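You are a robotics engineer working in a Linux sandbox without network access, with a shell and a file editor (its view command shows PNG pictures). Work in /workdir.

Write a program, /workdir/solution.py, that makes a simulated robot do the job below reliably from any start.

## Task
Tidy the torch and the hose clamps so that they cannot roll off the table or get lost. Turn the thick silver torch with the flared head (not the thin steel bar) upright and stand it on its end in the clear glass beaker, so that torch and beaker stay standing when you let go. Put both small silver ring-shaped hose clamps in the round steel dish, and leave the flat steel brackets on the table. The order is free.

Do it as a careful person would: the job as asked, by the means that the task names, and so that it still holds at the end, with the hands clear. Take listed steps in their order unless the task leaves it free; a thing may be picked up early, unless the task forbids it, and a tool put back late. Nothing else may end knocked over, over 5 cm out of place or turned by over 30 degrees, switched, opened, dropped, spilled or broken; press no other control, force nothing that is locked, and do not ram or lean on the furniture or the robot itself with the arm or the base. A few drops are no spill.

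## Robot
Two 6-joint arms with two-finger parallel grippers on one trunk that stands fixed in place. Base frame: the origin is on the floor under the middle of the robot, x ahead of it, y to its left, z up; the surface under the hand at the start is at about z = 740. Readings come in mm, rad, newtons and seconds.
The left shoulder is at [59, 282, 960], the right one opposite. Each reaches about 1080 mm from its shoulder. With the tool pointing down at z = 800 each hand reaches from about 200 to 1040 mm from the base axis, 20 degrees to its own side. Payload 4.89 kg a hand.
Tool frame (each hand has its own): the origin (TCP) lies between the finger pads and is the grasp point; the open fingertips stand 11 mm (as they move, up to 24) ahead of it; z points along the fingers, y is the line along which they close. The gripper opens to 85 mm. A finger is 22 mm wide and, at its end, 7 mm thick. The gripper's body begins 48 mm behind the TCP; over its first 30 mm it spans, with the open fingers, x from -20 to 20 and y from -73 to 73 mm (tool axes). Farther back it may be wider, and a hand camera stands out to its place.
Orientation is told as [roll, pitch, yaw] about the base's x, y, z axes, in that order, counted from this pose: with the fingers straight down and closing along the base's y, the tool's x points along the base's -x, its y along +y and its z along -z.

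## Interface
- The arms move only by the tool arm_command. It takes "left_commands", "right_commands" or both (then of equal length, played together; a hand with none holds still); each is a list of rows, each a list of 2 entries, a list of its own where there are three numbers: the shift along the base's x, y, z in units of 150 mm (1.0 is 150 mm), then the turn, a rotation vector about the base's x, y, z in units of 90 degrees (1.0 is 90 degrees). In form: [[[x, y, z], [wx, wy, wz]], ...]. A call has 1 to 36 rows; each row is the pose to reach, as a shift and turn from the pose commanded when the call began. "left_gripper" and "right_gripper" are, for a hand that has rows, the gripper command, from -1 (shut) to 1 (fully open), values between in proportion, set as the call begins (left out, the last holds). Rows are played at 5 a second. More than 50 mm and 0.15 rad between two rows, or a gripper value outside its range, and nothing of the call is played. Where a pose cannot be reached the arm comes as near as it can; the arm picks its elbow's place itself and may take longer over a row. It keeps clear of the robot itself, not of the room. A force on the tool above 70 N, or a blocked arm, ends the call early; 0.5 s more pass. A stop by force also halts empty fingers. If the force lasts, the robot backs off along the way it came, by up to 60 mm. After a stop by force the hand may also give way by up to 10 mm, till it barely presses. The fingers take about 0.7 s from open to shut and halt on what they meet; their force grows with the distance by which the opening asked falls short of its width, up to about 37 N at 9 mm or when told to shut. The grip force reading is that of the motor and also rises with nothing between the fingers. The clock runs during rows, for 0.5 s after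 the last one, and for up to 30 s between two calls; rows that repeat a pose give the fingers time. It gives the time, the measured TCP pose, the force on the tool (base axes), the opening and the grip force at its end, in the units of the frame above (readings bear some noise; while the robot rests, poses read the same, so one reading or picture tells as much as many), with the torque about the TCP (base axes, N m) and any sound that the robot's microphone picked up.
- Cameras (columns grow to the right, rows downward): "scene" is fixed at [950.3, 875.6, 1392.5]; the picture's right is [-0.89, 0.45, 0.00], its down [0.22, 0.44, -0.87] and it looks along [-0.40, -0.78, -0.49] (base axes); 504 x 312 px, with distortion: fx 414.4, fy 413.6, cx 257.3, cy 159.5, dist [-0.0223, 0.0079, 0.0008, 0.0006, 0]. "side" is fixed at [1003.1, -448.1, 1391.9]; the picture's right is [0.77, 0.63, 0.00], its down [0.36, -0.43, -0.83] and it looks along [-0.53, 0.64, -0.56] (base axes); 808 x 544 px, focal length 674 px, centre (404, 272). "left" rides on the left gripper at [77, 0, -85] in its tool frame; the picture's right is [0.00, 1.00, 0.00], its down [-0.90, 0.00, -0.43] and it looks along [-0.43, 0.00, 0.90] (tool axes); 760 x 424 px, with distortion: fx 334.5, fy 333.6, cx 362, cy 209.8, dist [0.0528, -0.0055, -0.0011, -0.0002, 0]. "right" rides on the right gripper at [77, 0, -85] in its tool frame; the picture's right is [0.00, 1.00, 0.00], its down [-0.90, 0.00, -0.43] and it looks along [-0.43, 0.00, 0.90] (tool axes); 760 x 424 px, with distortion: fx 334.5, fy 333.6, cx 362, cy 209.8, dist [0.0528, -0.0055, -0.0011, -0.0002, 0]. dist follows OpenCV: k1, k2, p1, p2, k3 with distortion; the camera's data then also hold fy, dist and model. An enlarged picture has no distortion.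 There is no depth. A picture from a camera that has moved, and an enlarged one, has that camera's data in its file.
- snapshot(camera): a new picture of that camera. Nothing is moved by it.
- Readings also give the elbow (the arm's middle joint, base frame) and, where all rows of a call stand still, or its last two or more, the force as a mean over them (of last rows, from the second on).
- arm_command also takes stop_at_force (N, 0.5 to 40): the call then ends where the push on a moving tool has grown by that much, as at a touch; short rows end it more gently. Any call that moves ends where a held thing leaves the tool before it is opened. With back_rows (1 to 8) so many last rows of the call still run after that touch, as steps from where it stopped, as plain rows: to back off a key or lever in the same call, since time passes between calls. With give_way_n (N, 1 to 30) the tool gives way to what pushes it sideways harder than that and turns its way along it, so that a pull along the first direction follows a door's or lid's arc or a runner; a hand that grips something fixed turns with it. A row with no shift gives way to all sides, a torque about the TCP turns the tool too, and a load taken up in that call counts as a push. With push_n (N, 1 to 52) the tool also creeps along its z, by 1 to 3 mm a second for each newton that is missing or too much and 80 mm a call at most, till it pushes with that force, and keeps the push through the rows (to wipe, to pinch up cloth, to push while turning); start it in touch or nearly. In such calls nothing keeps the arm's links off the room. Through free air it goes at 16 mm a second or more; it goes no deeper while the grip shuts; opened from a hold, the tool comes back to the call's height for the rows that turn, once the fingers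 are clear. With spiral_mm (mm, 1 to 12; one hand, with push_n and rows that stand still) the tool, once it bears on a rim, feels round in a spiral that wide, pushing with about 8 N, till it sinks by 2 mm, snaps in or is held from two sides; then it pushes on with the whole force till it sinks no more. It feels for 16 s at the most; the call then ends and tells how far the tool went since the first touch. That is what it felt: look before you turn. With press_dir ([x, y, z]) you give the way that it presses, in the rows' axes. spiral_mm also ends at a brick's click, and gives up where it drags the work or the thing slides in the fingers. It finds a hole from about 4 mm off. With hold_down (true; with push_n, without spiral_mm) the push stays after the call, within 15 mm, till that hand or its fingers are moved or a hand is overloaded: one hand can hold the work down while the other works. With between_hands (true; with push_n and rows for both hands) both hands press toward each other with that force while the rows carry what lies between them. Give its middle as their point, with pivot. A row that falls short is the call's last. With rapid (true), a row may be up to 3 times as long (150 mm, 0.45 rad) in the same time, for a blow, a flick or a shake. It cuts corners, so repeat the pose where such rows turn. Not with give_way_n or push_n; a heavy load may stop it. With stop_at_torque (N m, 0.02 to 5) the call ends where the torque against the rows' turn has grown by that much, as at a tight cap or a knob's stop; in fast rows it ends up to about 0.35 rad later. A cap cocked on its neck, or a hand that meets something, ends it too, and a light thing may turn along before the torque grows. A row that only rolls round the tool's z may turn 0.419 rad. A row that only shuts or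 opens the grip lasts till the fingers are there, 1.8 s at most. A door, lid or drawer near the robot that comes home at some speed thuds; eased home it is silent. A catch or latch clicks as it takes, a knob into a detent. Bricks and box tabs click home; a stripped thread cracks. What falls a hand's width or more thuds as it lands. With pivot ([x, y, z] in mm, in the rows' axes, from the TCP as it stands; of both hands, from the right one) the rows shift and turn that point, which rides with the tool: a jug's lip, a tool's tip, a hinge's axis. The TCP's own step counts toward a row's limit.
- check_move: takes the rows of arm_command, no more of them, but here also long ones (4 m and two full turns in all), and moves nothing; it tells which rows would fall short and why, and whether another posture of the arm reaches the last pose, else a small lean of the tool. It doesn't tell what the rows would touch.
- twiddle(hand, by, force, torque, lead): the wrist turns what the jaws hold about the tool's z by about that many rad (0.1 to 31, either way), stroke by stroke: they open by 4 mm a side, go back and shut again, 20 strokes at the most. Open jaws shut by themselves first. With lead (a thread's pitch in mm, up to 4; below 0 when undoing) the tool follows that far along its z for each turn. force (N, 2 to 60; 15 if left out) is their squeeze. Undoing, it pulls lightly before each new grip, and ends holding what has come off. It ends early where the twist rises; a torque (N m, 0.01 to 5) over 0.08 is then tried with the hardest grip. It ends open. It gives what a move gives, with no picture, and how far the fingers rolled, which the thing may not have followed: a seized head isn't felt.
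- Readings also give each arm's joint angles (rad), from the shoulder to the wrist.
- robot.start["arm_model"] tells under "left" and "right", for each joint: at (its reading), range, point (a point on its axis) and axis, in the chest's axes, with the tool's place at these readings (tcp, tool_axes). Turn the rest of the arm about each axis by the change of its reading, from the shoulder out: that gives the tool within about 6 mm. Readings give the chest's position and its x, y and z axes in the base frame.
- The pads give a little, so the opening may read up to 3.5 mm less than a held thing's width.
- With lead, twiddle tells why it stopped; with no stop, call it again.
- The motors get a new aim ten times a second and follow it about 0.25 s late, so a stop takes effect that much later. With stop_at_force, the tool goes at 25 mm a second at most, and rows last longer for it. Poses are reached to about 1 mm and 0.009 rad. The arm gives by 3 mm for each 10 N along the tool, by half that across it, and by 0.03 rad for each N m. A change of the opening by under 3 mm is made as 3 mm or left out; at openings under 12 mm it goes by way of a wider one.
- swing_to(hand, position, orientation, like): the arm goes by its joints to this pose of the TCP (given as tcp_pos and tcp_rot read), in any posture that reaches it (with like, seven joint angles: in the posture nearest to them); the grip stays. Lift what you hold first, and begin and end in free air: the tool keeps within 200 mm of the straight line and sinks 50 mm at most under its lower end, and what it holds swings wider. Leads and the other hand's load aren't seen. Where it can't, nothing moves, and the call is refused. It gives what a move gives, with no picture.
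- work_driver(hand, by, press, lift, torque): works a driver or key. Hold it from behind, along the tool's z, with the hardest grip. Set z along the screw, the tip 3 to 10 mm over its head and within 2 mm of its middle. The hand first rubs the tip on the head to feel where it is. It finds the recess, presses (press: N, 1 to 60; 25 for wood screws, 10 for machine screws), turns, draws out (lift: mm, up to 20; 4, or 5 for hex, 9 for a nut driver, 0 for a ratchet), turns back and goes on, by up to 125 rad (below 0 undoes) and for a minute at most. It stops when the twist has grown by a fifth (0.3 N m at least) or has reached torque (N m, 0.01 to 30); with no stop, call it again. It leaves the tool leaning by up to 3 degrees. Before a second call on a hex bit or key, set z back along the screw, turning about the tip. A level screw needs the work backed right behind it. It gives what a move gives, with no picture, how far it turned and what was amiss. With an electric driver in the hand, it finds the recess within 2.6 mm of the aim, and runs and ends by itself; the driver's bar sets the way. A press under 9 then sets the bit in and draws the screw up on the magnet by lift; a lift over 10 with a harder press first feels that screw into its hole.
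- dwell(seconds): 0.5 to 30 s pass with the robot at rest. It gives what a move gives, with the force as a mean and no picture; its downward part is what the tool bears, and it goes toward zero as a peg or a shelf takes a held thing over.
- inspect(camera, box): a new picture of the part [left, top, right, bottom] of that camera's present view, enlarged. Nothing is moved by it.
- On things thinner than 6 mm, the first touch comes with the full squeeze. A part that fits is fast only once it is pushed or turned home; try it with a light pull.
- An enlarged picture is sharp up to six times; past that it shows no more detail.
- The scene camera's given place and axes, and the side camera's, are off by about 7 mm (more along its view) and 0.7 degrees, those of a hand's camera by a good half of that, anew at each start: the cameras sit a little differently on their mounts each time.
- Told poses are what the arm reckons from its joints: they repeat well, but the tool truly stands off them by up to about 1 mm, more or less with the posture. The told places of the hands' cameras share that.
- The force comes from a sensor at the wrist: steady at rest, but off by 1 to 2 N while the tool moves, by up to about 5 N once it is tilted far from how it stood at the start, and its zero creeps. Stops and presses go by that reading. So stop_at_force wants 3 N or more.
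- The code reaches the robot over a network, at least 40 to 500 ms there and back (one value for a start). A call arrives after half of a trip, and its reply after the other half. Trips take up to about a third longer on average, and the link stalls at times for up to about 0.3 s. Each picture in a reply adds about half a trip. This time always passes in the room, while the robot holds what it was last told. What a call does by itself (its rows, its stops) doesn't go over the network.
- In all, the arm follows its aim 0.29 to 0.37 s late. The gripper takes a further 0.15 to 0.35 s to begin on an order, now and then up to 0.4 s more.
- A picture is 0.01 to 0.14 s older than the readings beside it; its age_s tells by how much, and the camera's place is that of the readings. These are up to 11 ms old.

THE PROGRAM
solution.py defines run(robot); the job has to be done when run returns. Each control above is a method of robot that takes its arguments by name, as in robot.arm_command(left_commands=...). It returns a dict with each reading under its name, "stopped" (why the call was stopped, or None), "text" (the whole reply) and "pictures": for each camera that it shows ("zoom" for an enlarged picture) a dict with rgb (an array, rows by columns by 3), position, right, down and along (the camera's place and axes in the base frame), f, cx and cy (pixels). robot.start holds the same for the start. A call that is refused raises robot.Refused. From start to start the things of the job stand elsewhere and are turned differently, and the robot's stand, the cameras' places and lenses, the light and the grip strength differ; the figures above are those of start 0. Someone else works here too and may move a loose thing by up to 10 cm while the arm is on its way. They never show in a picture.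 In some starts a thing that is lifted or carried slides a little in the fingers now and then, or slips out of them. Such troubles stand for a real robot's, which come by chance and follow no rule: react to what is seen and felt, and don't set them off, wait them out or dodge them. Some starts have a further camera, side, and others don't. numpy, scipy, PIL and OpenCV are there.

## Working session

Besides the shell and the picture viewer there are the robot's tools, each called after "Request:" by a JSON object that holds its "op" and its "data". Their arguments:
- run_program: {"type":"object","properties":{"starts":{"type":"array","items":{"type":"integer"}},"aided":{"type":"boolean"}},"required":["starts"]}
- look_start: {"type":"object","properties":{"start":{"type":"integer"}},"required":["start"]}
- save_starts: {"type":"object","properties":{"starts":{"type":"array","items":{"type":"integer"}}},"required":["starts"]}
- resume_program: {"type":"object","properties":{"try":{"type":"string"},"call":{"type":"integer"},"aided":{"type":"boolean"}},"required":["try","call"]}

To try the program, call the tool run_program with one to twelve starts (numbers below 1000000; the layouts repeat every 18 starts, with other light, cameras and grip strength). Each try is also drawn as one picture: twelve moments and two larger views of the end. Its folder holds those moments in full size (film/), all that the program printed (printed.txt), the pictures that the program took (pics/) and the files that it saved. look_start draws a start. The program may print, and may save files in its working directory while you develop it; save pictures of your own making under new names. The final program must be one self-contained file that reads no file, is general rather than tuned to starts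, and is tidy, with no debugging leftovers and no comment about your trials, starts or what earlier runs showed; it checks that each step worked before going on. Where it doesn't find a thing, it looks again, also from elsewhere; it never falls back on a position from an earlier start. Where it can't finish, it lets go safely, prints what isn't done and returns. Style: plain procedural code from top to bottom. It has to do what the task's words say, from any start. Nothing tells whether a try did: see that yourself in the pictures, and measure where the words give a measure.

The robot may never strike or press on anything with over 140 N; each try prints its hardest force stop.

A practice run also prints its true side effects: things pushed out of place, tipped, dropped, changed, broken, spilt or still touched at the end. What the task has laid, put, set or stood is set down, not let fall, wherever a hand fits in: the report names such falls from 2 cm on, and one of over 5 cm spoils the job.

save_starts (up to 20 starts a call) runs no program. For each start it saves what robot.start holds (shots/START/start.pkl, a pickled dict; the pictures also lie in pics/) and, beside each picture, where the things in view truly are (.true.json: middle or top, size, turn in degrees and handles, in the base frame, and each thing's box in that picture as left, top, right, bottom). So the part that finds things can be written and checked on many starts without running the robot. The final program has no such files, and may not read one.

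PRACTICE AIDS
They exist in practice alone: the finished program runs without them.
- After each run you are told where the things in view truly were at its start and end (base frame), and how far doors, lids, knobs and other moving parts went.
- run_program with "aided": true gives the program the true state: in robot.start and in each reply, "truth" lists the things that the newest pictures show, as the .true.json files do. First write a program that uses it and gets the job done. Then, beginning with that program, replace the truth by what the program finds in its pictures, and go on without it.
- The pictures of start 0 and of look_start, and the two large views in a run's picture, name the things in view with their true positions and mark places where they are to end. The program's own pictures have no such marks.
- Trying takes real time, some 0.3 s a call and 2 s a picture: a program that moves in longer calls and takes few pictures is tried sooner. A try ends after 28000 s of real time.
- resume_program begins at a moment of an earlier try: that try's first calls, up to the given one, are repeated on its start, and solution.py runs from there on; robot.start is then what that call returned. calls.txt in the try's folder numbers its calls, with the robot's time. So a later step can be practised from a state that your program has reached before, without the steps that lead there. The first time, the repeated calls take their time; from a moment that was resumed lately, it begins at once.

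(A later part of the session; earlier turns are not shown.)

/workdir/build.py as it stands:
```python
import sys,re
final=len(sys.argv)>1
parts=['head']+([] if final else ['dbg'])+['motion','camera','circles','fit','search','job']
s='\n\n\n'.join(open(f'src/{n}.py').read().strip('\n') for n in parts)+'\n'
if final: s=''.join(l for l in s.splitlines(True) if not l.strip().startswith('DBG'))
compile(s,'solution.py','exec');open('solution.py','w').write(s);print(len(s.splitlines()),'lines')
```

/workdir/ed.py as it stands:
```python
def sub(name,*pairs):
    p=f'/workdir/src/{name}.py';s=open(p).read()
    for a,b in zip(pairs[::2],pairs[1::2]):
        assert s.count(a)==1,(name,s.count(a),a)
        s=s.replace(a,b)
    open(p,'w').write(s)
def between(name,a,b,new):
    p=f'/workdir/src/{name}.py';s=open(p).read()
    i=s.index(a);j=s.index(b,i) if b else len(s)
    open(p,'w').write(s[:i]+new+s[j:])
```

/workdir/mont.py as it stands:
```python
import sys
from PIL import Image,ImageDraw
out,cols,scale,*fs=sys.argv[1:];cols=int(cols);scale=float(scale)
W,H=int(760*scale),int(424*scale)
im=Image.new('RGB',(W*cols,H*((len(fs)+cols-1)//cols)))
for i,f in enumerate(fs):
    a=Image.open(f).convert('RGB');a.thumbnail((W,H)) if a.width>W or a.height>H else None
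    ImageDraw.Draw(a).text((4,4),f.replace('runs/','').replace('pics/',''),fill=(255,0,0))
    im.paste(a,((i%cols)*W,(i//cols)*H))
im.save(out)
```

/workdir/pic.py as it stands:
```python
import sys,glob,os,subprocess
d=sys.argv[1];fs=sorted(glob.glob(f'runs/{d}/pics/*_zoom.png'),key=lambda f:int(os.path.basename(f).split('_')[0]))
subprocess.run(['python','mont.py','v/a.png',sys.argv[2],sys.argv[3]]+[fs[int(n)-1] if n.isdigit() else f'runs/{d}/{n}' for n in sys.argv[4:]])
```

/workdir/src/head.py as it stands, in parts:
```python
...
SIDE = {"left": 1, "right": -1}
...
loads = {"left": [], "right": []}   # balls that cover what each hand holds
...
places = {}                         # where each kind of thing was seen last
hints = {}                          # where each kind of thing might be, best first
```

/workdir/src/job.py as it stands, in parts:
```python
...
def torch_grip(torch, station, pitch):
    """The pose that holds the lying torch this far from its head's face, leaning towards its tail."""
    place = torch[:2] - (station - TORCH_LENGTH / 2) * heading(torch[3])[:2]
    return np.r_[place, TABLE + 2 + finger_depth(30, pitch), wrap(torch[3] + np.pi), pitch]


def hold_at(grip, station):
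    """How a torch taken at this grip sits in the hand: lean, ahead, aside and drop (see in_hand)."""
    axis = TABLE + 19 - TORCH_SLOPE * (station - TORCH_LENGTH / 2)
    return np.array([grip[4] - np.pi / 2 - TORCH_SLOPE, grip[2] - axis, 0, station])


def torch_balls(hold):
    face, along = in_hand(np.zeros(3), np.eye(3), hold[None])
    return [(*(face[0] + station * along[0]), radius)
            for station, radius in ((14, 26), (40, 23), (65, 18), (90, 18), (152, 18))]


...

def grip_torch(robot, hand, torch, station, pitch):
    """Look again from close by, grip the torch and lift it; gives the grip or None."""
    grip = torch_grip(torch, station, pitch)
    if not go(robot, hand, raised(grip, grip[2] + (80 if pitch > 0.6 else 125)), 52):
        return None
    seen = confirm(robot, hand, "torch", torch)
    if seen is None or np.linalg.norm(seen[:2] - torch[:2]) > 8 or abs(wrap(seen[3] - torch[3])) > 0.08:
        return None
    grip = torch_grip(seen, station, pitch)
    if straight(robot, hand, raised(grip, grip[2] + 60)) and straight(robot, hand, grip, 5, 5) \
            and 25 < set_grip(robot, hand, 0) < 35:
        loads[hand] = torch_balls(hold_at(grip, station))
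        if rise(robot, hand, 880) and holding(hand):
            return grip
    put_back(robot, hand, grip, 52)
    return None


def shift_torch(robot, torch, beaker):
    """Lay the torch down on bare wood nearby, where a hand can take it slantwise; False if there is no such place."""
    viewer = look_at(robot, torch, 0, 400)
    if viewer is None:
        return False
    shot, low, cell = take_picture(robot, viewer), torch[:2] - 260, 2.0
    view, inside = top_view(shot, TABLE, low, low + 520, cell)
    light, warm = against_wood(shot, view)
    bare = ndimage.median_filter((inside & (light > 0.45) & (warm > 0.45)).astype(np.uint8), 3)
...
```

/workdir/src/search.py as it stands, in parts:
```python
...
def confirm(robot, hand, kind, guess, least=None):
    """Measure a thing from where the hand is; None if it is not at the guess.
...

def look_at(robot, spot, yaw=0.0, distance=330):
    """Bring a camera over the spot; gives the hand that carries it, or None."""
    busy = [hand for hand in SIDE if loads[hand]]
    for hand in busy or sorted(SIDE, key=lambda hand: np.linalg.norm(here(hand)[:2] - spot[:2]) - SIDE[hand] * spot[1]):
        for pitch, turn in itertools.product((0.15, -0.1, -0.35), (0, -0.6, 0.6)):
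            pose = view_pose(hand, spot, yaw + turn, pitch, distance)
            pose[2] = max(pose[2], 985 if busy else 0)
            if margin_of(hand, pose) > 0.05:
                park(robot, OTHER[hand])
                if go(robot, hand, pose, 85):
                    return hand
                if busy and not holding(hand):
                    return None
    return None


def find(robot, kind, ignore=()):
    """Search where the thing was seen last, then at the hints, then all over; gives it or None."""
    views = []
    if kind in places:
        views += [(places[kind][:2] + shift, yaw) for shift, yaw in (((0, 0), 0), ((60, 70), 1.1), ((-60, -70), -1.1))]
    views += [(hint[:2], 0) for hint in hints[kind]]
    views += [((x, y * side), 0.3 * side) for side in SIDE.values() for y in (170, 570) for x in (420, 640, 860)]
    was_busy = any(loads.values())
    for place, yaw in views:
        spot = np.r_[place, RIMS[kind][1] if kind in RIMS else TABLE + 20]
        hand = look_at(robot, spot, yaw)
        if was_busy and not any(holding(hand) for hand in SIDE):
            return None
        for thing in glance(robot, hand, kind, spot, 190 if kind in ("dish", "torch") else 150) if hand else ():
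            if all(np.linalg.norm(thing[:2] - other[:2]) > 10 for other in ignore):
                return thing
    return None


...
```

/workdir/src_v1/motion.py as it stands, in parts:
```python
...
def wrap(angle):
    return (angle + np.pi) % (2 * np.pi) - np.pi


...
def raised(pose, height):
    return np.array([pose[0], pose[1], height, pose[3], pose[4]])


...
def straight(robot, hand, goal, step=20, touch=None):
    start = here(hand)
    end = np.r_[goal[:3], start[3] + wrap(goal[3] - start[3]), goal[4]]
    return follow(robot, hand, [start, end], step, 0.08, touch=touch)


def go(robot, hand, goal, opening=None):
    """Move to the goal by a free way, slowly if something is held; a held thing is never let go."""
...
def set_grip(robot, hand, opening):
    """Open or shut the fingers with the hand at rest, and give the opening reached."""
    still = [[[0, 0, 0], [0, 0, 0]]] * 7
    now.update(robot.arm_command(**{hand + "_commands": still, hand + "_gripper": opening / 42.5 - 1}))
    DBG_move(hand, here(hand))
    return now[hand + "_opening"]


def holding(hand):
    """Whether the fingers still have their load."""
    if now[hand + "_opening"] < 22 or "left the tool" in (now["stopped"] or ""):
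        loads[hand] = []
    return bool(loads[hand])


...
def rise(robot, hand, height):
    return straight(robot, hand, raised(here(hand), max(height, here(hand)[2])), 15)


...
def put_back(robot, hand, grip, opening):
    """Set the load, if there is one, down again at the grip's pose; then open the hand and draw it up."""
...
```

```bash
cd /workdir && cat > e3.py <<'E'
from ed import *
between('job','def grip_torch','def shift_torch','''def torch_stays(robot, hand, torch):
    """Whether a look from where the hand is shows the torch lying as before."""
    seen = confirm(robot, hand, "torch", torch, 0.25)
    return seen is not None and np.linalg.norm(seen[:2] - torch[:2]) < 8 and abs(wrap(seen[3] - torch[3])) < 0.08


def grip_torch(robot, hand, torch, station, pitch):
    """Come down to the torch, looking again at each step, then grip and lift it; gives the grip or None."""
    grip = torch_grip(torch, station, pitch)
    above = raised(grip, grip[2] + (80 if pitch > 0.6 else 125))
    if not (go(robot, hand, above, 52) and torch_stays(robot, hand, torch)):
        return None
    torch = places["torch"]
    grip = torch_grip(torch, station, pitch)
    arrived = all(straight(robot, hand, pose, 5, 5) and torch_stays(robot, hand, torch)
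                  for pose in (raised(grip, grip[2] + 45), grip))
    if arrived and 25 < set_grip(robot, hand, 0) < 35:
        loads[hand] = torch_balls(hold_at(grip, station))
        if rise(robot, hand, 880) and holding(hand):
            return grip
    put_back(robot, hand, grip, 52)
    places["torch"] = torch
    return None


''')
between('search','def find(','    was_busy','''def find(robot, kind, ignore=()):
    """Search where the thing was seen last, then at the hints, then all over; gives it or None."""
    views = []
    if kind in places:
        views += [(places[kind][:2] + shift, yaw, distance)
                  for shift, yaw, distance in (((0, 0), 0, 330), ((40, 50), 1.1, 260), ((-40, -50), -1.1, 260))]
    views += [(hint[:2], 0, 330) for hint in hints[kind]]
    views += [(hint[:2], yaw, 240) for hint in hints[kind][:2] for yaw in (1.1, -1.1)]
    views += [((x, y * side), 0.3 * side, 330) for side in SIDE.values() for y in (170, 570) for x in (420, 640, 860)]
''')
sub('search','for place, yaw in views','for place, yaw, distance in views','look_at(robot, spot, yaw)\n','look_at(robot, spot, yaw, distance)\n',
'def look_at(robot, spot, yaw=0.0, distance=330)','def look_at(robot, spot, yaw, distance)')
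E
python e3.py && python build.py; python pic.py 007_start121 3 0.6 $(grep -B1 ' torch \[\[' runs/007_start121/dbg.txt | grep ' pic ' | awk '{print $3}'); awk '$1+0>60 && $1+0<175' runs/007_start124/dbg.txt | grep -E 'clamp' | cut -c1-150
```

```text
1230 lines
64.2 glance clamp in dish []
68.8 glance clamp [[0.75, [857.42, 192.01, 754.0, 0.0]], [0.6299999952316284, [827.32, 257.81, 754.0, 0.0]], [0.4300000071525574, [832.22, 350.21, 754
68.8 clamp [857.61, 192.38, 754.0] 3.98 rim 0.88 housing 0.6299999952316284 light 0.91
68.8 clamp grip left [858.74, 194.52, 770.22, 1.09, 0.14] True 6.05
73.6 clamp [856.8, 193.21, 754.0] 4.47 rim 0.92 housing 0.7099999785423279 light 0.96
78.1 glance clamp [[0.6600000262260437, [856.96, 192.72, 754.0, 0.0]], [0.550000011920929, [826.86, 257.82, 754.0, 0.0]], [0.4099999964237213, [823.36
78.1 clamp [857.3, 192.83, 754.0] 4.47 rim 0.85 housing 0.6700000166893005 light 0.86
78.1 clamp grip left [857.3, 192.83, 768.91, -1.34, 0.0] True -6.12
83.4 clamp [856.83, 191.45, 754.0] 4.54 rim 0.75 housing 0.6000000238418579 light 0.79
122.6 glance clamp in dish [[0.6800000071525574, [374.4, 405.15, 766.0, 0.0]]]
122.6 clamp [374.11, 404.99, 766.0] 4.54 rim 0.82 housing 0.5400000214576721 light 0.94
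127.8 glance clamp [[0.550000011920929, [826.8, 258.47, 754.0, 0.0]], [0.44999998807907104, [824.0, 243.07, 754.0, 0.0]], [0.4000000059604645, [1004.6
127.8 clamp [827.15, 258.15, 754.0] 4.61 rim 0.87 housing 0.6000000238418579 light 0.9
127.8 clamp grip left [827.15, 258.15, 768.91, 1.47, 0.0] True 11.25
133.2 clamp [827.35, 259.08, 754.0] 4.68 rim 0.81 housing 0.6700000166893005 light 0.91
171.5 glance clamp in dish [[0.699999988079071, [374.1, 404.88, 766.0, 0.0]], [0.6700000166893005, [366.9, 457.68, 766.0, 0.0]]]
171.5 clamp [373.95, 404.87, 766.0] 4.54 rim 0.81 housing 0.5299999713897705 light 0.95
171.5 clamp [366.37, 457.69, 766.0] 4.54 rim 0.87 housing 0.6200000047683716 light 0.76
```

View /workdir/v/a.png

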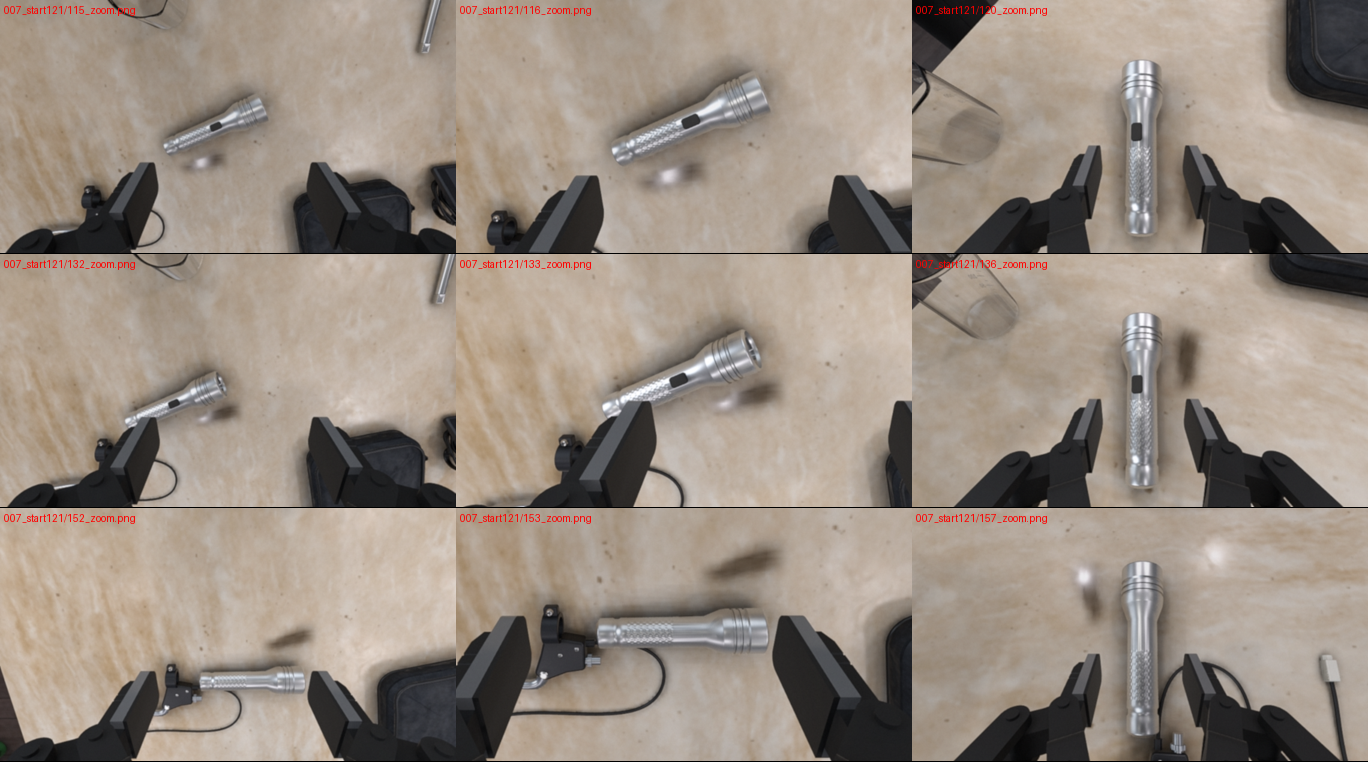

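Request:
{"op": "run_program", "data": {"starts": [126,127,128,129,130,131,132,133,134,135,136,137]}}

```text
start 126: the program ran to its end; ended at 233 s after 121 calls; force stops 0; side effects: none; picture: runs/008_start126/film.png
truly, at the start (base frame, mm): torch middle [410.0, 0.0, 762.0], turned -133.0 degrees; measuring beaker middle [591.0, 59.0, 787.0], turned -114.0 degrees; hose clamp middle [869.0, 204.0, 750.0], turned -90.0 degrees; parts dish middle [520.0, 365.0, 761.0], turned 143.0 degrees; hose clamp middle [899.0, 139.0, 750.0], turned -90.0 degrees; display lead middle [723.0, 289.0, 752.0]; plus key middle [716.0, 196.0, 785.0], slid to -0.0 (shut 0.0, open 2.0); power key middle [703.0, 194.0, 771.0], slid to -0.0 (shut 0.0, open 2.0); minus key middle [690.0, 193.0, 757.0], slid to -0.0 (shut 0.0, open 2.0); throttle grip middle [804.0, 281.0, 760.0], turned to -0.0 degrees (shut 0.0, open 65.0); extension bar middle [500.0, 162.0, 749.0], turned 0.0 degrees; handlebar display middle [733.0, 169.0, 767.0], turned -90.0 degrees; display plug middle [725.0, 646.0, 744.0], turned 180.0 degrees
truly, at the end (base frame, mm): torch middle [588.0, 57.0, 826.0], turned 23.0 degrees; measuring beaker middle [591.0, 59.0, 787.0], turned -114.0 degrees; hose clamp middle [498.0, 342.0, 760.0], turned -110.0 degrees; parts dish middle [520.0, 365.0, 761.0], turned 143.0 degrees; hose clamp middle [528.0, 389.0, 760.0], turned -95.0 degrees; right clamp screw middle [520.0, 371.0, 760.0], turned to 0.3 degrees (shut 0.0, open 360.0); right clamp band middle [548.0, 390.0, 760.0], turned to 0.0 degrees (shut 0.0, open 15.0); left clamp screw middle [486.0, 327.0, 760.0], turned to 0.3 degrees (shut 0.0, open 360.0); left clamp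 band middle [518.0, 338.0, 760.0], turned to 0.0 degrees (shut 0.0, open 15.0)
truly, parts that move: plus key slides from 0 (shut) to 2 (open) mm: -0 at the start, -0 to -0 on the way, -0 at the end; power key slides from 0 (shut) to 2 (open) mm: -0 at the start, -0 to -0 on the way, -0 at the end; minus key slides from 0 (shut) to 2 (open) mm: -0 at the start, -0 to -0 on the way, -0 at the end; throttle grip turns from 0 (shut) to 65 (open) degrees: -0 at the start, -0 to -0 on the way, -0 at the end; zip slider slides from 0 (shut) to 197 (open) mm: 0 at the start, 0 to 0 on the way, 0 at the end; left clamp screw turns from 0 (shut) to 360 (open) degrees: 0 at the start, 0 to 0.3 on the way, 0.3 at the end; left clamp band turns from 0 (shut) to 15 (open) degrees: -0 at the start, -0 to -0 on the way, 0 at the end; cut-off lever turns from 0 (shut) to 26 (open) degrees: -0 at the start, -0 to -0 on the way, -0 at the end
Done: both hose clamps lie in the dish and the torch stands in the beaker.

start 127: the program ran to its end; ended at 255 s after 121 calls; force stops 0; side effects: none; picture: runs/008_start127/film.png
truly, at the start (base frame, mm): torch middle [603.0, -420.0, 762.0], turned -103.0 degrees; measuring beaker middle [522.0, -611.0, 787.0], turned 43.0 degrees; hose clamp middle [869.0, 204.0, 750.0], turned -90.0 degrees; parts dish middle [480.0, 222.0, 761.0], turned 20.0 degrees; hose clamp middle [899.0, 139.0, 750.0], turned -90.0 degrees; plus key middle [716.0, 196.0, 785.0], slid to -0.0 (shut 0.0, open 2.0); power key middle [703.0, 194.0, 771.0], slid to -0.0 (shut 0.0, open 2.0); minus key middle [690.0, 192.0, 757.0], slid to -0.0 (shut 0.0, open 2.0); handlebar display middle [733.0, 169.0, 767.0], turned -90.0 degrees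; cut-off brake middle [768.0, -458.0, 756.0], turned -90.0 degrees; zip slider middle [758.0, 63.0, 765.0], slid to 0.0 (shut 0.0, open 197.0); extension bar middle [500.0, -130.0, 749.0], turned 0.0 degrees; display lead middle [723.0, 289.0, 752.0]; cut-off lever middle [820.0, -531.0, 750.0], turned to -0.0 degrees (shut 0.0, open 26.0); brake lead middle [884.0, -463.0, 742.0]; throttle grip middle [805.0, 281.0, 760.0], turned to -0.0 degrees (shut 0.0, open 65.0)
truly, at the end (base frame, mm): torch middle [522.0, -618.0, 826.0], turned 84.0 degrees; measuring beaker middle [522.0, -611.0, 787.0], turned 43.0 degrees; hose clamp middle [464.0, 194.0, 760.0], turned -92.0 degrees; parts dish middle [480.0, 222.0, 761.0], turned 20.0 degrees; hose clamp middle [486.0, 246.0, 760.0], turned -91.0 degrees; right clamp band middle [506.0, 249.0, 760.0], turned to 0.0 degrees (shut 0.0, open 15.0); right clamp screw middle [479.0, 228.0, 760.0], turned to 0.3 degrees (shut 0.0, open 360.0); left clamp band middle [484.0, 196.0, 760.0], turned to 0.0 degrees (shut 0.0, open 15.0); left clamp screw middle [457.0, 176.0, 760.0], turned to 0.3 degrees (shut 0.0, open 360.0)
truly, parts that move: plus key slides from 0 (shut) to 2 (open) mm: -0 at the start, -0 to -0 on the way, -0 at the end; power key slides from 0 (shut) to 2 (open) mm: -0 at the start, -0 to -0 on the way, -0 at the end; minus key slides from 0 (shut) to 2 (open) mm: -0 at the start, -0 to -0 on the way, -0 at the end; zip slider slides from 0 (shut) to 197 (open) mm: 0 at the start, 0 to 0 on the way, 0 at the end; cut-off lever turns from 0 (shut) to 26 (open) degrees: -0 at the start, -0 to -0 on the way, -0 at the end; throttle grip turns from 0 (shut) to 65 (open) degrees: -0 at the start, -0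 to -0 on the way, -0 at the end; left clamp screw turns from 0 (shut) to 360 (open) degrees: 0 at the start, 0 to 0.3 on the way, 0.3 at the end; left clamp band turns from 0 (shut) to 15 (open) degrees: -0 at the start, -0 to -0 on the way, 0 at the end
Done: both hose clamps lie in the dish and the torch stands in the beaker.

start 128: the program ran to its end; ended at 343 s after 146 calls; force stops 0; side effects: none; picture: runs/008_start128/film.png
truly, at the start (base frame, mm): torch middle [494.0, -77.0, 762.0], turned 37.0 degrees; measuring beaker middle [408.0, -215.0, 787.0], turned -54.0 degrees; hose clamp middle [869.0, 254.0, 750.0], turned -90.0 degrees; parts dish middle [508.0, 373.0, 761.0], turned 157.0 degrees; hose clamp middle [899.0, 189.0, 750.0], turned -90.0 degrees; plus key middle [716.0, 246.0, 785.0], slid to -0.0 (shut 0.0, open 2.0); power key middle [703.0, 244.0, 771.0], slid to -0.0 (shut 0.0, open 2.0); minus key middle [690.0, 242.0, 757.0], slid to -0.0 (shut 0.0, open 2.0); display lead middle [723.0, 339.0, 752.0]; extension bar middle [435.0, 90.0, 749.0], turned 0.0 degrees; handlebar display middle [733.0, 219.0, 767.0], turned -90.0 degrees; zip slider middle [758.0, 113.0, 765.0], slid to 0.0 (shut 0.0, open 197.0)
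truly, at the end (base frame, mm): torch middle [409.0, -214.0, 826.0], turned -81.0 degrees; measuring beaker middle [408.0, -215.0, 787.0], turned -54.0 degrees; hose clamp middle [492.0, 344.0, 760.0], turned -95.0 degrees; parts dish middle [508.0, 373.0, 761.0], turned 157.0 degrees; hose clamp middle [514.0, 398.0, 760.0], turned -93.0 degrees; right clamp screw middle [506.0, 379.0, 760.0], turned to 0.3 degrees (shut 0.0, open 360.0); right clamp band middle [534.0, 399.0, 760.0], turned to 0.0 degrees (shut 0.0, open 15.0); left clamp band middle [512.0, 345.0, 760.0], turned to 0.0 degrees (shut 0.0, open 15.0); left clamp screw middle [484.0, 326.0, 760.0], turned to 0.3 degrees (shut 0.0, open 360.0)
truly, parts that move: plus key slides from 0 (shut) to 2 (open) mm: -0 at the start, -0 to -0 on the way, -0 at the end; power key slides from 0 (shut) to 2 (open) mm: -0 at the start, -0 to -0 on the way, -0 at the end; minus key slides from 0 (shut) to 2 (open) mm: -0 at the start, -0 to -0 on the way, -0 at the end; zip slider slides from 0 (shut) to 197 (open) mm: 0 at the start, 0 to 0 on the way, 0 at the end; throttle grip turns from 0 (shut) to 65 (open) degrees: -0 at the start, -0 to -0 on the way, -0 at the end; left clamp screw turns from 0 (shut) to 360 (open) degrees: 0 at the start, 0 to 0.3 on the way, 0.3 at the end; left clamp band turns from 0 (shut) to 15 (open) degrees: -0 at the start, -0 to -0 on the way, 0 at the end; right clamp screw turns from 0 (shut) to 360 (open) degrees: -0 at the start, -0 to 0.3 on the way, 0.3 at the end
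Done: both hose clamps lie in the dish and the torch stands in the beaker.

start 129: the program ran to its end; ended at 266 s after 136 calls; force stops 0; side effects: none; picture: runs/008_start129/film.png
truly, at the start (base frame, mm): torch middle [459.0, -161.0, 762.0], turned -22.0 degrees; measuring beaker middle [590.0, -281.0, 787.0], turned -82.0 degrees; hose clamp middle [869.0, 254.0, 750.0], turned -90.0 degrees; parts dish middle [521.0, 275.0, 761.0], turned -159.0 degrees; hose clamp middle [899.0, 189.0, 750.0], turned -90.0 degrees; plus key middle [716.0, 246.0, 785.0], slid to -0.0 (shut 0.0, open 2.0); power key middle [703.0, 244.0, 771.0], slid to -0.0 (shut 0.0, open 2.0); extension bar middle [500.0, 44.0, 749.0], turned 0.0 degrees; minus key middle [690.0, 242.0, 757.0], slid to -0.0 (shut 0.0, open 2.0); handlebar display middle [733.0, 219.0, 767.0], turned -90.0 degrees; display lead middle [723.0, 339.0, 752.0]; throttle grip middle [805.0, 331.0, 760.0], turned to -0.0 degrees (shut 0.0, open 65.0); zip slider middle [758.0, 113.0, 765.0], slid to 0.0 (shut 0.0, open 197.0); left clamp screw middle [863.0, 235.0, 750.0], turned to 0.0 degrees (shut 0.0, open 360.0); twist throttle middle [880.0, 335.0, 761.0], turned -78.0 degrees; torque arm middle [878.0, 265.0, 742.0], turned -90.0 degrees
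truly, at the end (base frame, mm): torch middle [592.0, -287.0, 826.0], turned 115.0 degrees; measuring beaker middle [590.0, -281.0, 787.0], turned -82.0 degrees; hose clamp middle [500.0, 251.0, 760.0], turned -106.0 degrees; parts dish middle [521.0, 275.0, 761.0], turned -159.0 degrees; hose clamp middle [527.0, 298.0, 760.0], turned -93.0 degrees; right clamp band middle [548.0, 300.0, 760.0], turned to 0.0 degrees (shut 0.0, open 15.0); right clamp screw middle [520.0, 280.0, 760.0], turned to 0.3 degrees (shut 0.0, open 360.0); left clamp band middle [520.0, 248.0, 760.0], turned to 0.0 degrees (shut 0.0, open 15.0); left clamp screw middle [489.0, 235.0, 760.0], turned to 0.3 degrees (shut 0.0, open 360.0)
truly, parts that move: plus key slides from 0 (shut) to 2 (open) mm: -0 at the start, -0 to -0 on the way, -0 at the end; power key slides from 0 (shut) to 2 (open) mm: -0 at the start, -0 to -0 on the way, -0 at the end; minus key slides from 0 (shut) to 2 (open) mm: -0 at the start, -0 to -0 on the way, -0 at the end; throttle grip turns from 0 (shut) to 65 (open) degrees: -0 at the start, -0 to -0 on the way, -0 at the end; zip slider slides from 0 (shut) to 197 (open) mm: 0 at the start, 0 to 0 on the way, 0 at the end; left clamp screw turns from 0 (shut) to 360 (open) degrees: 0 at the start, 0 to 0.3 on the way, 0.3 at the end; left clamp band turns from 0 (shut) to 15 (open) degrees: -0 at the start, -0 to -0 on the way, 0 at the end; right clamp screw turns from 0 (shut) to 360 (open) degrees: -0 at the start, -0 to 0.3 on the way, 0.3 at the end
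Done: both hose clamps lie in the dish and the torch stands in the beaker.

start 130: the program ran to its end; ended at 249 s after 121 calls; force stops 0; side effects: none; picture: runs/008_start130/film.png
truly, at the start (base frame, mm): torch middle [590.0, -206.0, 762.0], turned 87.0 degrees; measuring beaker middle [434.0, -528.0, 787.0], turned 7.0 degrees; hose clamp middle [919.0, 204.0, 750.0], turned -90.0 degrees; parts dish middle [530.0, 185.0, 761.0], turned 107.0 degrees; hose clamp middle [949.0, 139.0, 750.0], turned -90.0 degrees; extension bar middle [550.0, -6.0, 749.0], turned 0.0 degrees; plus key middle [766.0, 196.0, 785.0], slid to -0.0 (shut 0.0, open 2.0); power key middle [753.0, 194.0, 771.0], slid to -0.0 (shut 0.0, open 2.0); minus key middle [740.0, 192.0, 757.0], slid to -0.0 (shut 0.0, open 2.0); handlebar display middle [783.0, 169.0, 767.0], turned -90.0 degrees
truly, at the end (base frame, mm): torch middle [436.0, -524.0, 826.0], turned -81.0 degrees; measuring beaker middle [434.0, -528.0, 787.0], turned 7.0 degrees; hose clamp middle [531.0, 210.0, 760.0], turned -87.0 degrees; parts dish middle [530.0, 185.0, 761.0], turned 107.0 degrees; hose clamp middle [517.0, 152.0, 760.0], turned -59.0 degrees; left clamp band middle [551.0, 214.0, 760.0], turned to 0.0 degrees (shut 0.0, open 15.0); left clamp screw middle [526.0, 192.0, 760.0], turned to 0.4 degrees (shut 0.0, open 360.0)
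truly, parts that move: plus key slides from 0 (shut) to 2 (open) mm: -0 at the start, -0 to -0 on the way, -0 at the end; power key slides from 0 (shut) to 2 (open) mm: -0 at the start, -0 to -0 on the way, -0 at the end; minus key slides from 0 (shut) to 2 (open) mm: -0 at the start, -0 to -0 on the way, -0 at the end; throttle grip turns from 0 (shut) to 65 (open) degrees: -0 at the start, -0 to -0 on the way, -0 at the end; zip slider slides from 0 (shut) to 197 (open) mm: 0 at the start, 0 to 0 on the way, 0 at the end; left clamp band turns from 0 (shut) to 15 (open) degrees: -0 at the start, -0 to -0 on the way, 0 at the end; left clamp screw turns from 0 (shut) to 360 (open) degrees: 0 at the start, 0 to 0.4 on the way, 0.4 at the end; cut-off lever turns from 0 (shut) to 26 (open) degrees: -0 at the start, -0 to -0 on the way, -0 at the end
Done: both hose clamps lie in the dish and the torch stands in the beaker.

start 131: the program ran to its end; ended at 252 s after 129 calls; force stops 0; side effects: none; picture: runs/008_start131/film.png
truly, at the start (base frame, mm): torch middle [597.0, -91.0, 762.0], turned 30.0 degrees; measuring beaker middle [610.0, -238.0, 787.0], turned 11.0 degrees; hose clamp middle [869.0, 304.0, 750.0], turned -90.0 degrees; parts dish middle [410.0, 348.0, 761.0], turned 82.0 degrees; hose clamp middle [899.0, 239.0, 750.0], turned -90.0 degrees; plus key middle [716.0, 296.0, 785.0], slid to -0.0 (shut 0.0, open 2.0); display lead middle [723.0, 389.0, 752.0]; power key middle [703.0, 294.0, 771.0], slid to -0.0 (shut 0.0, open 2.0); minus key middle [690.0, 292.0, 757.0], slid to -0.0 (shut 0.0, open 2.0); throttle grip middle [805.0, 381.0, 760.0], turned to -0.0 degrees (shut 0.0, open 65.0); handlebar display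 middle [733.0, 269.0, 767.0], turned -90.0 degrees; extension bar middle [500.0, 207.0, 749.0], turned 0.0 degrees; zip slider middle [758.0, 163.0, 765.0], slid to 0.0 (shut 0.0, open 197.0); twist throttle middle [880.0, 385.0, 761.0], turned -78.0 degrees
truly, at the end (base frame, mm): torch middle [613.0, -236.0, 826.0], turned -96.0 degrees; measuring beaker middle [610.0, -238.0, 787.0], turned 11.0 degrees; hose clamp middle [395.0, 321.0, 760.0], turned -101.0 degrees; parts dish middle [410.0, 348.0, 761.0], turned 82.0 degrees; hose clamp middle [417.0, 372.0, 760.0], turned -92.0 degrees; right clamp band middle [437.0, 374.0, 760.0], turned to 0.0 degrees (shut 0.0, open 15.0); left clamp band middle [416.0, 320.0, 760.0], turned to 0.0 degrees (shut 0.0, open 15.0); left clamp screw middle [385.0, 304.0, 760.0], turned to 0.3 degrees (shut 0.0, open 360.0); extension bar middle [500.0, 207.0, 749.0], turned 0.0 degrees
truly, parts that move: plus key slides from 0 (shut) to 2 (open) mm: -0 at the start, -0 to -0 on the way, -0 at the end; power key slides from 0 (shut) to 2 (open) mm: -0 at the start, -0 to -0 on the way, -0 at the end; minus key slides from 0 (shut) to 2 (open) mm: -0 at the start, -0 to -0 on the way, -0 at the end; throttle grip turns from 0 (shut) to 65 (open) degrees: -0 at the start, -0 to -0 on the way, -0 at the end; zip slider slides from 0 (shut) to 197 (open) mm: 0 at the start, 0 to 0 on the way, 0 at the end; left clamp screw turns from 0 (shut) to 360 (open) degrees: 0 at the start, 0 to 0.3 on the way, 0.3 at the end; case lid turns from 0 (shut) to 170 (open) degrees: -0 at the start, -0 to -0 on the way, -0 at the end; left clamp band turns from 0 (shut) to 15 (open) degrees: -0 at the start, -0 to -0 on the way, 0 at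 the end
Done: both hose clamps lie in the dish and the torch stands in the beaker.

start 132: the program ran to its end; ended at 405 s after 179 calls; force stops 0; side effects: none; picture: runs/008_start132/film.png
truly, at the start (base frame, mm): torch middle [573.0, -164.0, 762.0], turned -34.0 degrees; measuring beaker middle [477.0, -596.0, 787.0], turned 113.0 degrees; hose clamp middle [869.0, 304.0, 750.0], turned -90.0 degrees; parts dish middle [473.0, 91.0, 761.0], turned 20.0 degrees; hose clamp middle [899.0, 239.0, 750.0], turned -90.0 degrees; plus key middle [716.0, 296.0, 785.0], slid to -0.0 (shut 0.0, open 2.0); power key middle [703.0, 294.0, 771.0], slid to -0.0 (shut 0.0, open 2.0); handlebar display middle [733.0, 269.0, 767.0], turned -90.0 degrees; minus key middle [690.0, 292.0, 757.0], slid to -0.0 (shut 0.0, open 2.0); zip slider middle [758.0, 163.0, 765.0], slid to 0.0 (shut 0.0, open 197.0); cut-off brake middle [768.0, -358.0, 756.0], turned -90.0 degrees; extension bar middle [500.0, -52.0, 749.0], turned 0.0 degrees; display lead middle [723.0, 389.0, 752.0]; cut-off lever middle [820.0, -431.0, 750.0], turned to -0.0 degrees (shut 0.0, open 26.0)
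truly, at the end (base frame, mm): torch middle [476.0, -595.0, 826.0], turned 69.0 degrees; measuring beaker middle [477.0, -596.0, 787.0], turned 113.0 degrees; hose clamp middle [451.0, 66.0, 760.0], turned -88.0 degrees; parts dish middle [473.0, 91.0, 761.0], turned 20.0 degrees; hose clamp middle [479.0, 116.0, 760.0], turned -92.0 degrees
truly, parts that move: plus key slides from 0 (shut) to 2 (open) mm: -0 at the start, -0 to -0 on the way, -0 at the end; power key slides from 0 (shut) to 2 (open) mm: -0 at the start, -0 to -0 on the way, -0 at the end; minus key slides from 0 (shut) to 2 (open) mm: -0 at the start, -0 to -0 on the way, -0 at the end; zip slider slides from 0 (shut) to 197 (open) mm: 0 at the start, 0 to 0 on the way, 0 at the end; cut-off lever turns from 0 (shut) to 26 (open) degrees: -0 at the start, -0 to -0 on the way, -0 at the end; throttle grip turns from 0 (shut) to 65 (open) degrees: -0 at the start, -0 to -0 on the way, -0 at the end; left clamp screw turns from 0 (shut) to 360 (open) degrees: 0 at the start, 0 to 0.4 on the way, 0.4 at the end; case lid turns from 0 (shut) to 170 (open) degrees: -0 at the start, -0 to -0 on the way, -0 at the end
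Done: both hose clamps lie in the dish and the torch stands in the beaker.

start 133: the program ran to its end; ended at 289 s after 134 calls; force stops 0; side effects: none; picture: runs/008_start133/film.png
truly, at the start (base frame, mm): torch middle [554.0, 76.0, 762.0], turned 171.0 degrees; measuring beaker middle [542.0, -58.0, 787.0], turned -32.0 degrees; hose clamp middle [819.0, 304.0, 750.0], turned -90.0 degrees; parts dish middle [468.0, 648.0, 761.0], turned 110.0 degrees; hose clamp middle [849.0, 239.0, 750.0], turned -90.0 degrees; plus key middle [666.0, 296.0, 785.0], slid to -0.0 (shut 0.0, open 2.0); display lead middle [673.0, 389.0, 752.0]; extension bar middle [450.0, 293.0, 749.0], turned 0.0 degrees; power key middle [653.0, 294.0, 771.0], slid to -0.0 (shut 0.0, open 2.0)
truly, at the end (base frame, mm): torch middle [543.0, -58.0, 826.0], turned -5.0 degrees; measuring beaker middle [542.0, -58.0, 787.0], turned -32.0 degrees; hose clamp middle [446.0, 625.0, 760.0], turned -114.0 degrees; parts dish middle [468.0, 648.0, 761.0], turned 110.0 degrees; hose clamp middle [474.0, 671.0, 760.0], turned -91.0 degrees; left clamp band middle [466.0, 619.0, 760.0], turned to 0.0 degrees (shut 0.0, open 15.0); extension bar middle [450.0, 293.0, 749.0], turned 0.0 degrees; right clamp band middle [494.0, 674.0, 760.0], turned to 0.0 degrees (shut 0.0, open 15.0); plus key middle [666.0, 296.0, 785.0], slid to -0.0 (shut 0.0, open 2.0); display lead middle [673.0, 389.0, 752.0]; power key middle [653.0, 294.0, 771.0], slid to -0.0 (shut 0.0, open 2.0); minus key middle [640.0, 292.0, 757.0], slid to -0.0 (shut 0.0, open 2.0)
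truly, parts that move: plus key slides from 0 (shut) to 2 (open) mm: -0 at the start, -0 to -0 on the way, -0 at the end; power key slides from 0 (shut) to 2 (open) mm: -0 at the start, -0 to -0 on the way, -0 at the end; minus key slides from 0 (shut) to 2 (open) mm: -0 at the start, -0 to -0 on the way, -0 at the end; zip slider slides from 0 (shut) to 197 (open) mm: 0 at the start, 0 to 0 on the way, 0 at the end; throttle grip turns from 0 (shut) to 65 (open) degrees: -0 at the start, -0 to -0 on the way, -0 at the end; left clamp screw turns from 0 (shut) to 360 (open) degrees: 0 at the start, 0 to 0.3 on the way, 0.3 at the end; case lid turns from 0 (shut) to 170 (open) degrees: -0 at the start, -0 to -0 on the way, -0 at the end; left clamp band turns from 0 (shut) to 15 (open) degrees: -0 at the start, -0 to -0 on the way, 0 at the end
Done: both hose clamps lie in the dish and the torch stands in the beaker.

start 134: the program ran to its end; ended at 289 s after 128 calls; force stops 0; side effects: none; picture: runs/008_start134/film.png
truly, at the start (base frame, mm): torch middle [583.0, 62.0, 762.0], turned 66.0 degrees; measuring beaker middle [526.0, -305.0, 787.0], turned 98.0 degrees; hose clamp middle [869.0, 254.0, 750.0], turned -90.0 degrees; parts dish middle [526.0, 486.0, 761.0], turned 132.0 degrees; hose clamp middle [899.0, 189.0, 750.0], turned -90.0 degrees; display lead middle [723.0, 339.0, 752.0]; plus key middle [716.0, 246.0, 785.0], slid to -0.0 (shut 0.0, open 2.0); power key middle [703.0, 244.0, 771.0], slid to -0.0 (shut 0.0, open 2.0); minus key middle [690.0, 243.0, 757.0], slid to -0.0 (shut 0.0, open 2.0); throttle grip middle [804.0, 331.0, 760.0], turned to -0.0 degrees (shut 0.0, open 65.0); extension bar middle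 [500.0, 241.0, 749.0], turned 0.0 degrees; handlebar display middle [733.0, 219.0, 767.0], turned -90.0 degrees; twist throttle middle [880.0, 335.0, 761.0], turned -78.0 degrees; display plug middle [725.0, 696.0, 744.0], turned 180.0 degrees; throttle lead middle [864.0, 553.0, 744.0]
truly, at the end (base frame, mm): torch middle [525.0, -298.0, 826.0], turned -66.0 degrees; measuring beaker middle [526.0, -305.0, 787.0], turned 98.0 degrees; hose clamp middle [512.0, 458.0, 760.0], turned -91.0 degrees; parts dish middle [526.0, 486.0, 761.0], turned 133.0 degrees; hose clamp middle [533.0, 511.0, 760.0], turned -95.0 degrees; left clamp band middle [532.0, 461.0, 760.0], turned to 0.0 degrees (shut 0.0, open 15.0); right clamp band middle [553.0, 513.0, 760.0], turned to 0.0 degrees (shut 0.0, open 15.0); extension bar middle [500.0, 241.0, 749.0], turned 0.0 degrees
truly, parts that move: plus key slides from 0 (shut) to 2 (open) mm: -0 at the start, -0 to -0 on the way, -0 at the end; power key slides from 0 (shut) to 2 (open) mm: -0 at the start, -0 to -0 on the way, -0 at the end; minus key slides from 0 (shut) to 2 (open) mm: -0 at the start, -0 to -0 on the way, -0 at the end; throttle grip turns from 0 (shut) to 65 (open) degrees: -0 at the start, -0 to -0 on the way, -0 at the end; zip slider slides from 0 (shut) to 197 (open) mm: 0 at the start, 0 to 0 on the way, 0 at the end; left clamp screw turns from 0 (shut) to 360 (open) degrees: 0 at the start, 0 to 0.4 on the way, 0.4 at the end; left clamp band turns from 0 (shut) to 15 (open) degrees: -0 at the start, -0 to -0 on the way, 0 at the end; right clamp screw turns from 0 (shut) to 360 (open) degrees: -0 at the start, -0 to 0.4 on the way, 0.4 at the end
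Done: both hose clamps lie in the dish and the torch stands in the beaker.

start 135: the program ran to its end; ended at 306 s after 131 calls; force stops 0; side effects: none; picture: runs/008_start135/film.png
truly, at the start (base frame, mm): torch middle [492.0, 52.0, 762.0], turned 133.0 degrees; measuring beaker middle [498.0, -110.0, 787.0], turned -161.0 degrees; hose clamp middle [869.0, 204.0, 750.0], turned -90.0 degrees; parts dish middle [480.0, 476.0, 761.0], turned 116.0 degrees; hose clamp middle [899.0, 139.0, 750.0], turned -90.0 degrees; display lead middle [723.0, 289.0, 752.0]; plus key middle [716.0, 196.0, 785.0], slid to -0.0 (shut 0.0, open 2.0); power key middle [703.0, 194.0, 771.0], slid to -0.0 (shut 0.0, open 2.0); throttle grip middle [805.0, 281.0, 760.0], turned to -0.0 degrees (shut 0.0, open 65.0); minus key middle [690.0, 192.0, 757.0], slid to -0.0 (shut 0.0, open 2.0); extension bar middle [500.0, 218.0, 749.0], turned 0.0 degrees; handlebar display middle [733.0, 169.0, 767.0], turned -90.0 degrees; throttle lead middle [864.0, 502.0, 744.0]; display plug middle [725.0, 646.0, 744.0], turned 180.0 degrees; twist throttle middle [880.0, 285.0, 761.0], turned -78.0 degrees; zip slider middle [758.0, 63.0, 765.0], slid to 0.0 (shut 0.0, open 197.0)
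truly, at the end (base frame, mm): torch middle [496.0, -107.0, 826.0], turned -81.0 degrees; measuring beaker middle [498.0, -110.0, 787.0], turned -161.0 degrees; hose clamp middle [459.0, 454.0, 760.0], turned -116.0 degrees; parts dish middle [480.0, 476.0, 761.0], turned 116.0 degrees; hose clamp middle [486.0, 500.0, 760.0], turned -95.0 degrees; left clamp screw middle [445.0, 441.0, 760.0], turned to 0.3 degrees (shut 0.0, open 360.0); right clamp screw middle [478.0, 482.0, 760.0], turned to 0.3 degrees (shut 0.0, open 360.0); left clamp band middle [478.0, 448.0, 760.0], turned to 0.0 degrees (shut 0.0, open 15.0); right clamp band middle [507.0, 501.0, 760.0], turned to 0.0 degrees (shut 0.0, open 15.0); extension bar middle [500.0, 218.0, 749.0], turned 0.0 degrees
truly, parts that move: plus key slides from 0 (shut) to 2 (open) mm: -0 at the start, -0 to -0 on the way, -0 at the end; power key slides from 0 (shut) to 2 (open) mm: -0 at the start, -0 to -0 on the way, -0 at the end; throttle grip turns from 0 (shut) to 65 (open) degrees: -0 at the start, -0 to -0 on the way, -0 at the end; minus key slides from 0 (shut) to 2 (open) mm: -0 at the start, -0 to -0 on the way, -0 at the end; zip slider slides from 0 (shut) to 197 (open) mm: 0 at the start, 0 to 0 on the way, 0 at the end; left clamp screw turns from 0 (shut) to 360 (open) degrees: 0 at the start, 0 to 0.3 on the way, 0.3 at the end; left clamp band turns from 0 (shut) to 15 (open) degrees: -0 at the start, -0 to -0 on the way, 0 at the end; cut-off lever turns from 0 (shut) to 26 (open) degrees: -0 at the start, -0 to -0 on the way, -0 at the end
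Done: both hose clamps lie in the dish and the torch stands in the beaker.

start 136: the program ran to its end; ended at 228 s after 123 calls; force stops 0; side effects: none; picture: runs/008_start136/film.png
truly, at the start (base frame, mm): torch middle [638.0, 48.0, 762.0], turned 106.0 degrees; measuring beaker middle [475.0, -132.0, 787.0], turned 88.0 degrees; hose clamp middle [869.0, 254.0, 750.0], turned -90.0 degrees; parts dish middle [512.0, 407.0, 761.0], turned -36.0 degrees; hose clamp middle [899.0, 189.0, 750.0], turned -90.0 degrees; extension bar middle [500.0, 140.0, 749.0], turned 0.0 degrees; zip slider middle [758.0, 113.0, 765.0], slid to 0.0 (shut 0.0, open 197.0); handlebar display middle [733.0, 219.0, 767.0], turned -90.0 degrees; case lid middle [868.0, 38.0, 780.0], turned to -0.0 degrees (shut 0.0, open 170.0); plus key middle [716.0, 246.0, 785.0], slid to -0.0 (shut 0.0, open 2.0); power key middle [703.0, 244.0, 771.0], slid to -0.0 (shut 0.0, open 2.0); minus key middle [690.0, 242.0, 757.0], slid to -0.0 (shut 0.0, open 2.0); zip case middle [868.0, 38.0, 754.0], turned -78.0 degrees; display lead middle [723.0, 339.0, 752.0]
truly, at the end (base frame, mm): torch middle [474.0, -128.0, 826.0], turned -82.0 degrees; measuring beaker middle [475.0, -132.0, 787.0], turned 88.0 degrees; hose clamp middle [490.0, 383.0, 760.0], turned -110.0 degrees; parts dish middle [512.0, 407.0, 761.0], turned -36.0 degrees; hose clamp middle [519.0, 431.0, 760.0], turned -94.0 degrees; left clamp screw middle [478.0, 368.0, 760.0], turned to 0.3 degrees (shut 0.0, open 360.0); right clamp band middle [539.0, 432.0, 760.0], turned to 0.0 degrees (shut 0.0, open 15.0); left clamp band middle [510.0, 379.0, 760.0], turned to 0.0 degrees (shut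 0.0, open 15.0)
truly, parts that move: zip slider slides from 0 (shut) to 197 (open) mm: 0 at the start, 0 to 0 on the way, 0 at the end; case lid turns from 0 (shut) to 170 (open) degrees: -0 at the start, -0 to -0 on the way, -0 at the end; plus key slides from 0 (shut) to 2 (open) mm: -0 at the start, -0 to -0 on the way, -0 at the end; power key slides from 0 (shut) to 2 (open) mm: -0 at the start, -0 to -0 on the way, -0 at the end; minus key slides from 0 (shut) to 2 (open) mm: -0 at the start, -0 to -0 on the way, -0 at the end; throttle grip turns from 0 (shut) to 65 (open) degrees: -0 at the start, -0 to -0 on the way, -0 at the end; left clamp screw turns from 0 (shut) to 360 (open) degrees: 0 at the start, 0 to 0.3 on the way, 0.3 at the end; left clamp band turns from 0 (shut) to 15 (open) degrees: -0 at the start, -0 to -0 on the way, 0 at the end
Done: both hose clamps lie in the dish and the torch stands in the beaker.

start 137: the program ran to its end; ended at 240 s after 128 calls; force stops 0; side effects: none; picture: runs/008_start137/film.png
truly, at the start (base frame, mm): torch middle [593.0, -33.0, 762.0], turned 141.0 degrees; measuring beaker middle [396.0, -208.0, 787.0], turned 154.0 degrees; hose clamp middle [869.0, 304.0, 750.0], turned -90.0 degrees; parts dish middle [528.0, 560.0, 761.0], turned 109.0 degrees; hose clamp middle [899.0, 239.0, 750.0], turned -90.0 degrees; plus key middle [716.0, 296.0, 785.0], slid to -0.0 (shut 0.0, open 2.0); power key middle [703.0, 294.0, 771.0], slid to -0.0 (shut 0.0, open 2.0); display lead middle [723.0, 389.0, 752.0]; minus key middle [690.0, 293.0, 757.0], slid to -0.0 (shut 0.0, open 2.0)
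truly, at the end (base frame, mm): torch middle [394.0, -202.0, 826.0], turned -80.0 degrees; measuring beaker middle [396.0, -208.0, 787.0], turned 154.0 degrees; hose clamp middle [512.0, 532.0, 760.0], turned -99.0 degrees; parts dish middle [528.0, 560.0, 761.0], turned 109.0 degrees; hose clamp middle [533.0, 584.0, 760.0], turned -92.0 degrees; left clamp screw middle [503.0, 514.0, 760.0], turned to 0.3 degrees (shut 0.0, open 360.0); left clamp band middle [532.0, 531.0, 760.0], turned to 0.0 degrees (shut 0.0, open 15.0); right clamp band middle [554.0, 587.0, 760.0], turned to 0.0 degrees (shut 0.0, open 15.0); extension bar middle [500.0, 221.0, 749.0], turned 0.0 degrees
truly, parts that move: plus key slides from 0 (shut) to 2 (open) mm: -0 at the start, -0 to -0 on the way, -0 at the end; power key slides from 0 (shut) to 2 (open) mm: -0 at the start, -0 to -0 on the way, -0 at the end; minus key slides from 0 (shut) to 2 (open) mm: -0 at the start, -0 to -0 on the way, -0 at the end; zip slider slides from 0 (shut) to 197 (open) mm: 0 at the start, 0 to 0 on the way, 0 at the end; throttle grip turns from 0 (shut) to 65 (open) degrees: -0 at the start, -0 to -0 on the way, -0 at the end; left clamp screw turns from 0 (shut) to 360 (open) degrees: 0 at the start, 0 to 0.3 on the way, 0.3 at the end; case lid turns from 0 (shut) to 170 (open) degrees: -0 at the start, -0 to -0 on the way, -0 at the end; left clamp band turns from 0 (shut) to 15 (open) degrees: -0 at the start, -0 to -0 on the way, 0 at the end
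Done: both hose clamps lie in the dish and the torch stands in the beaker.
```

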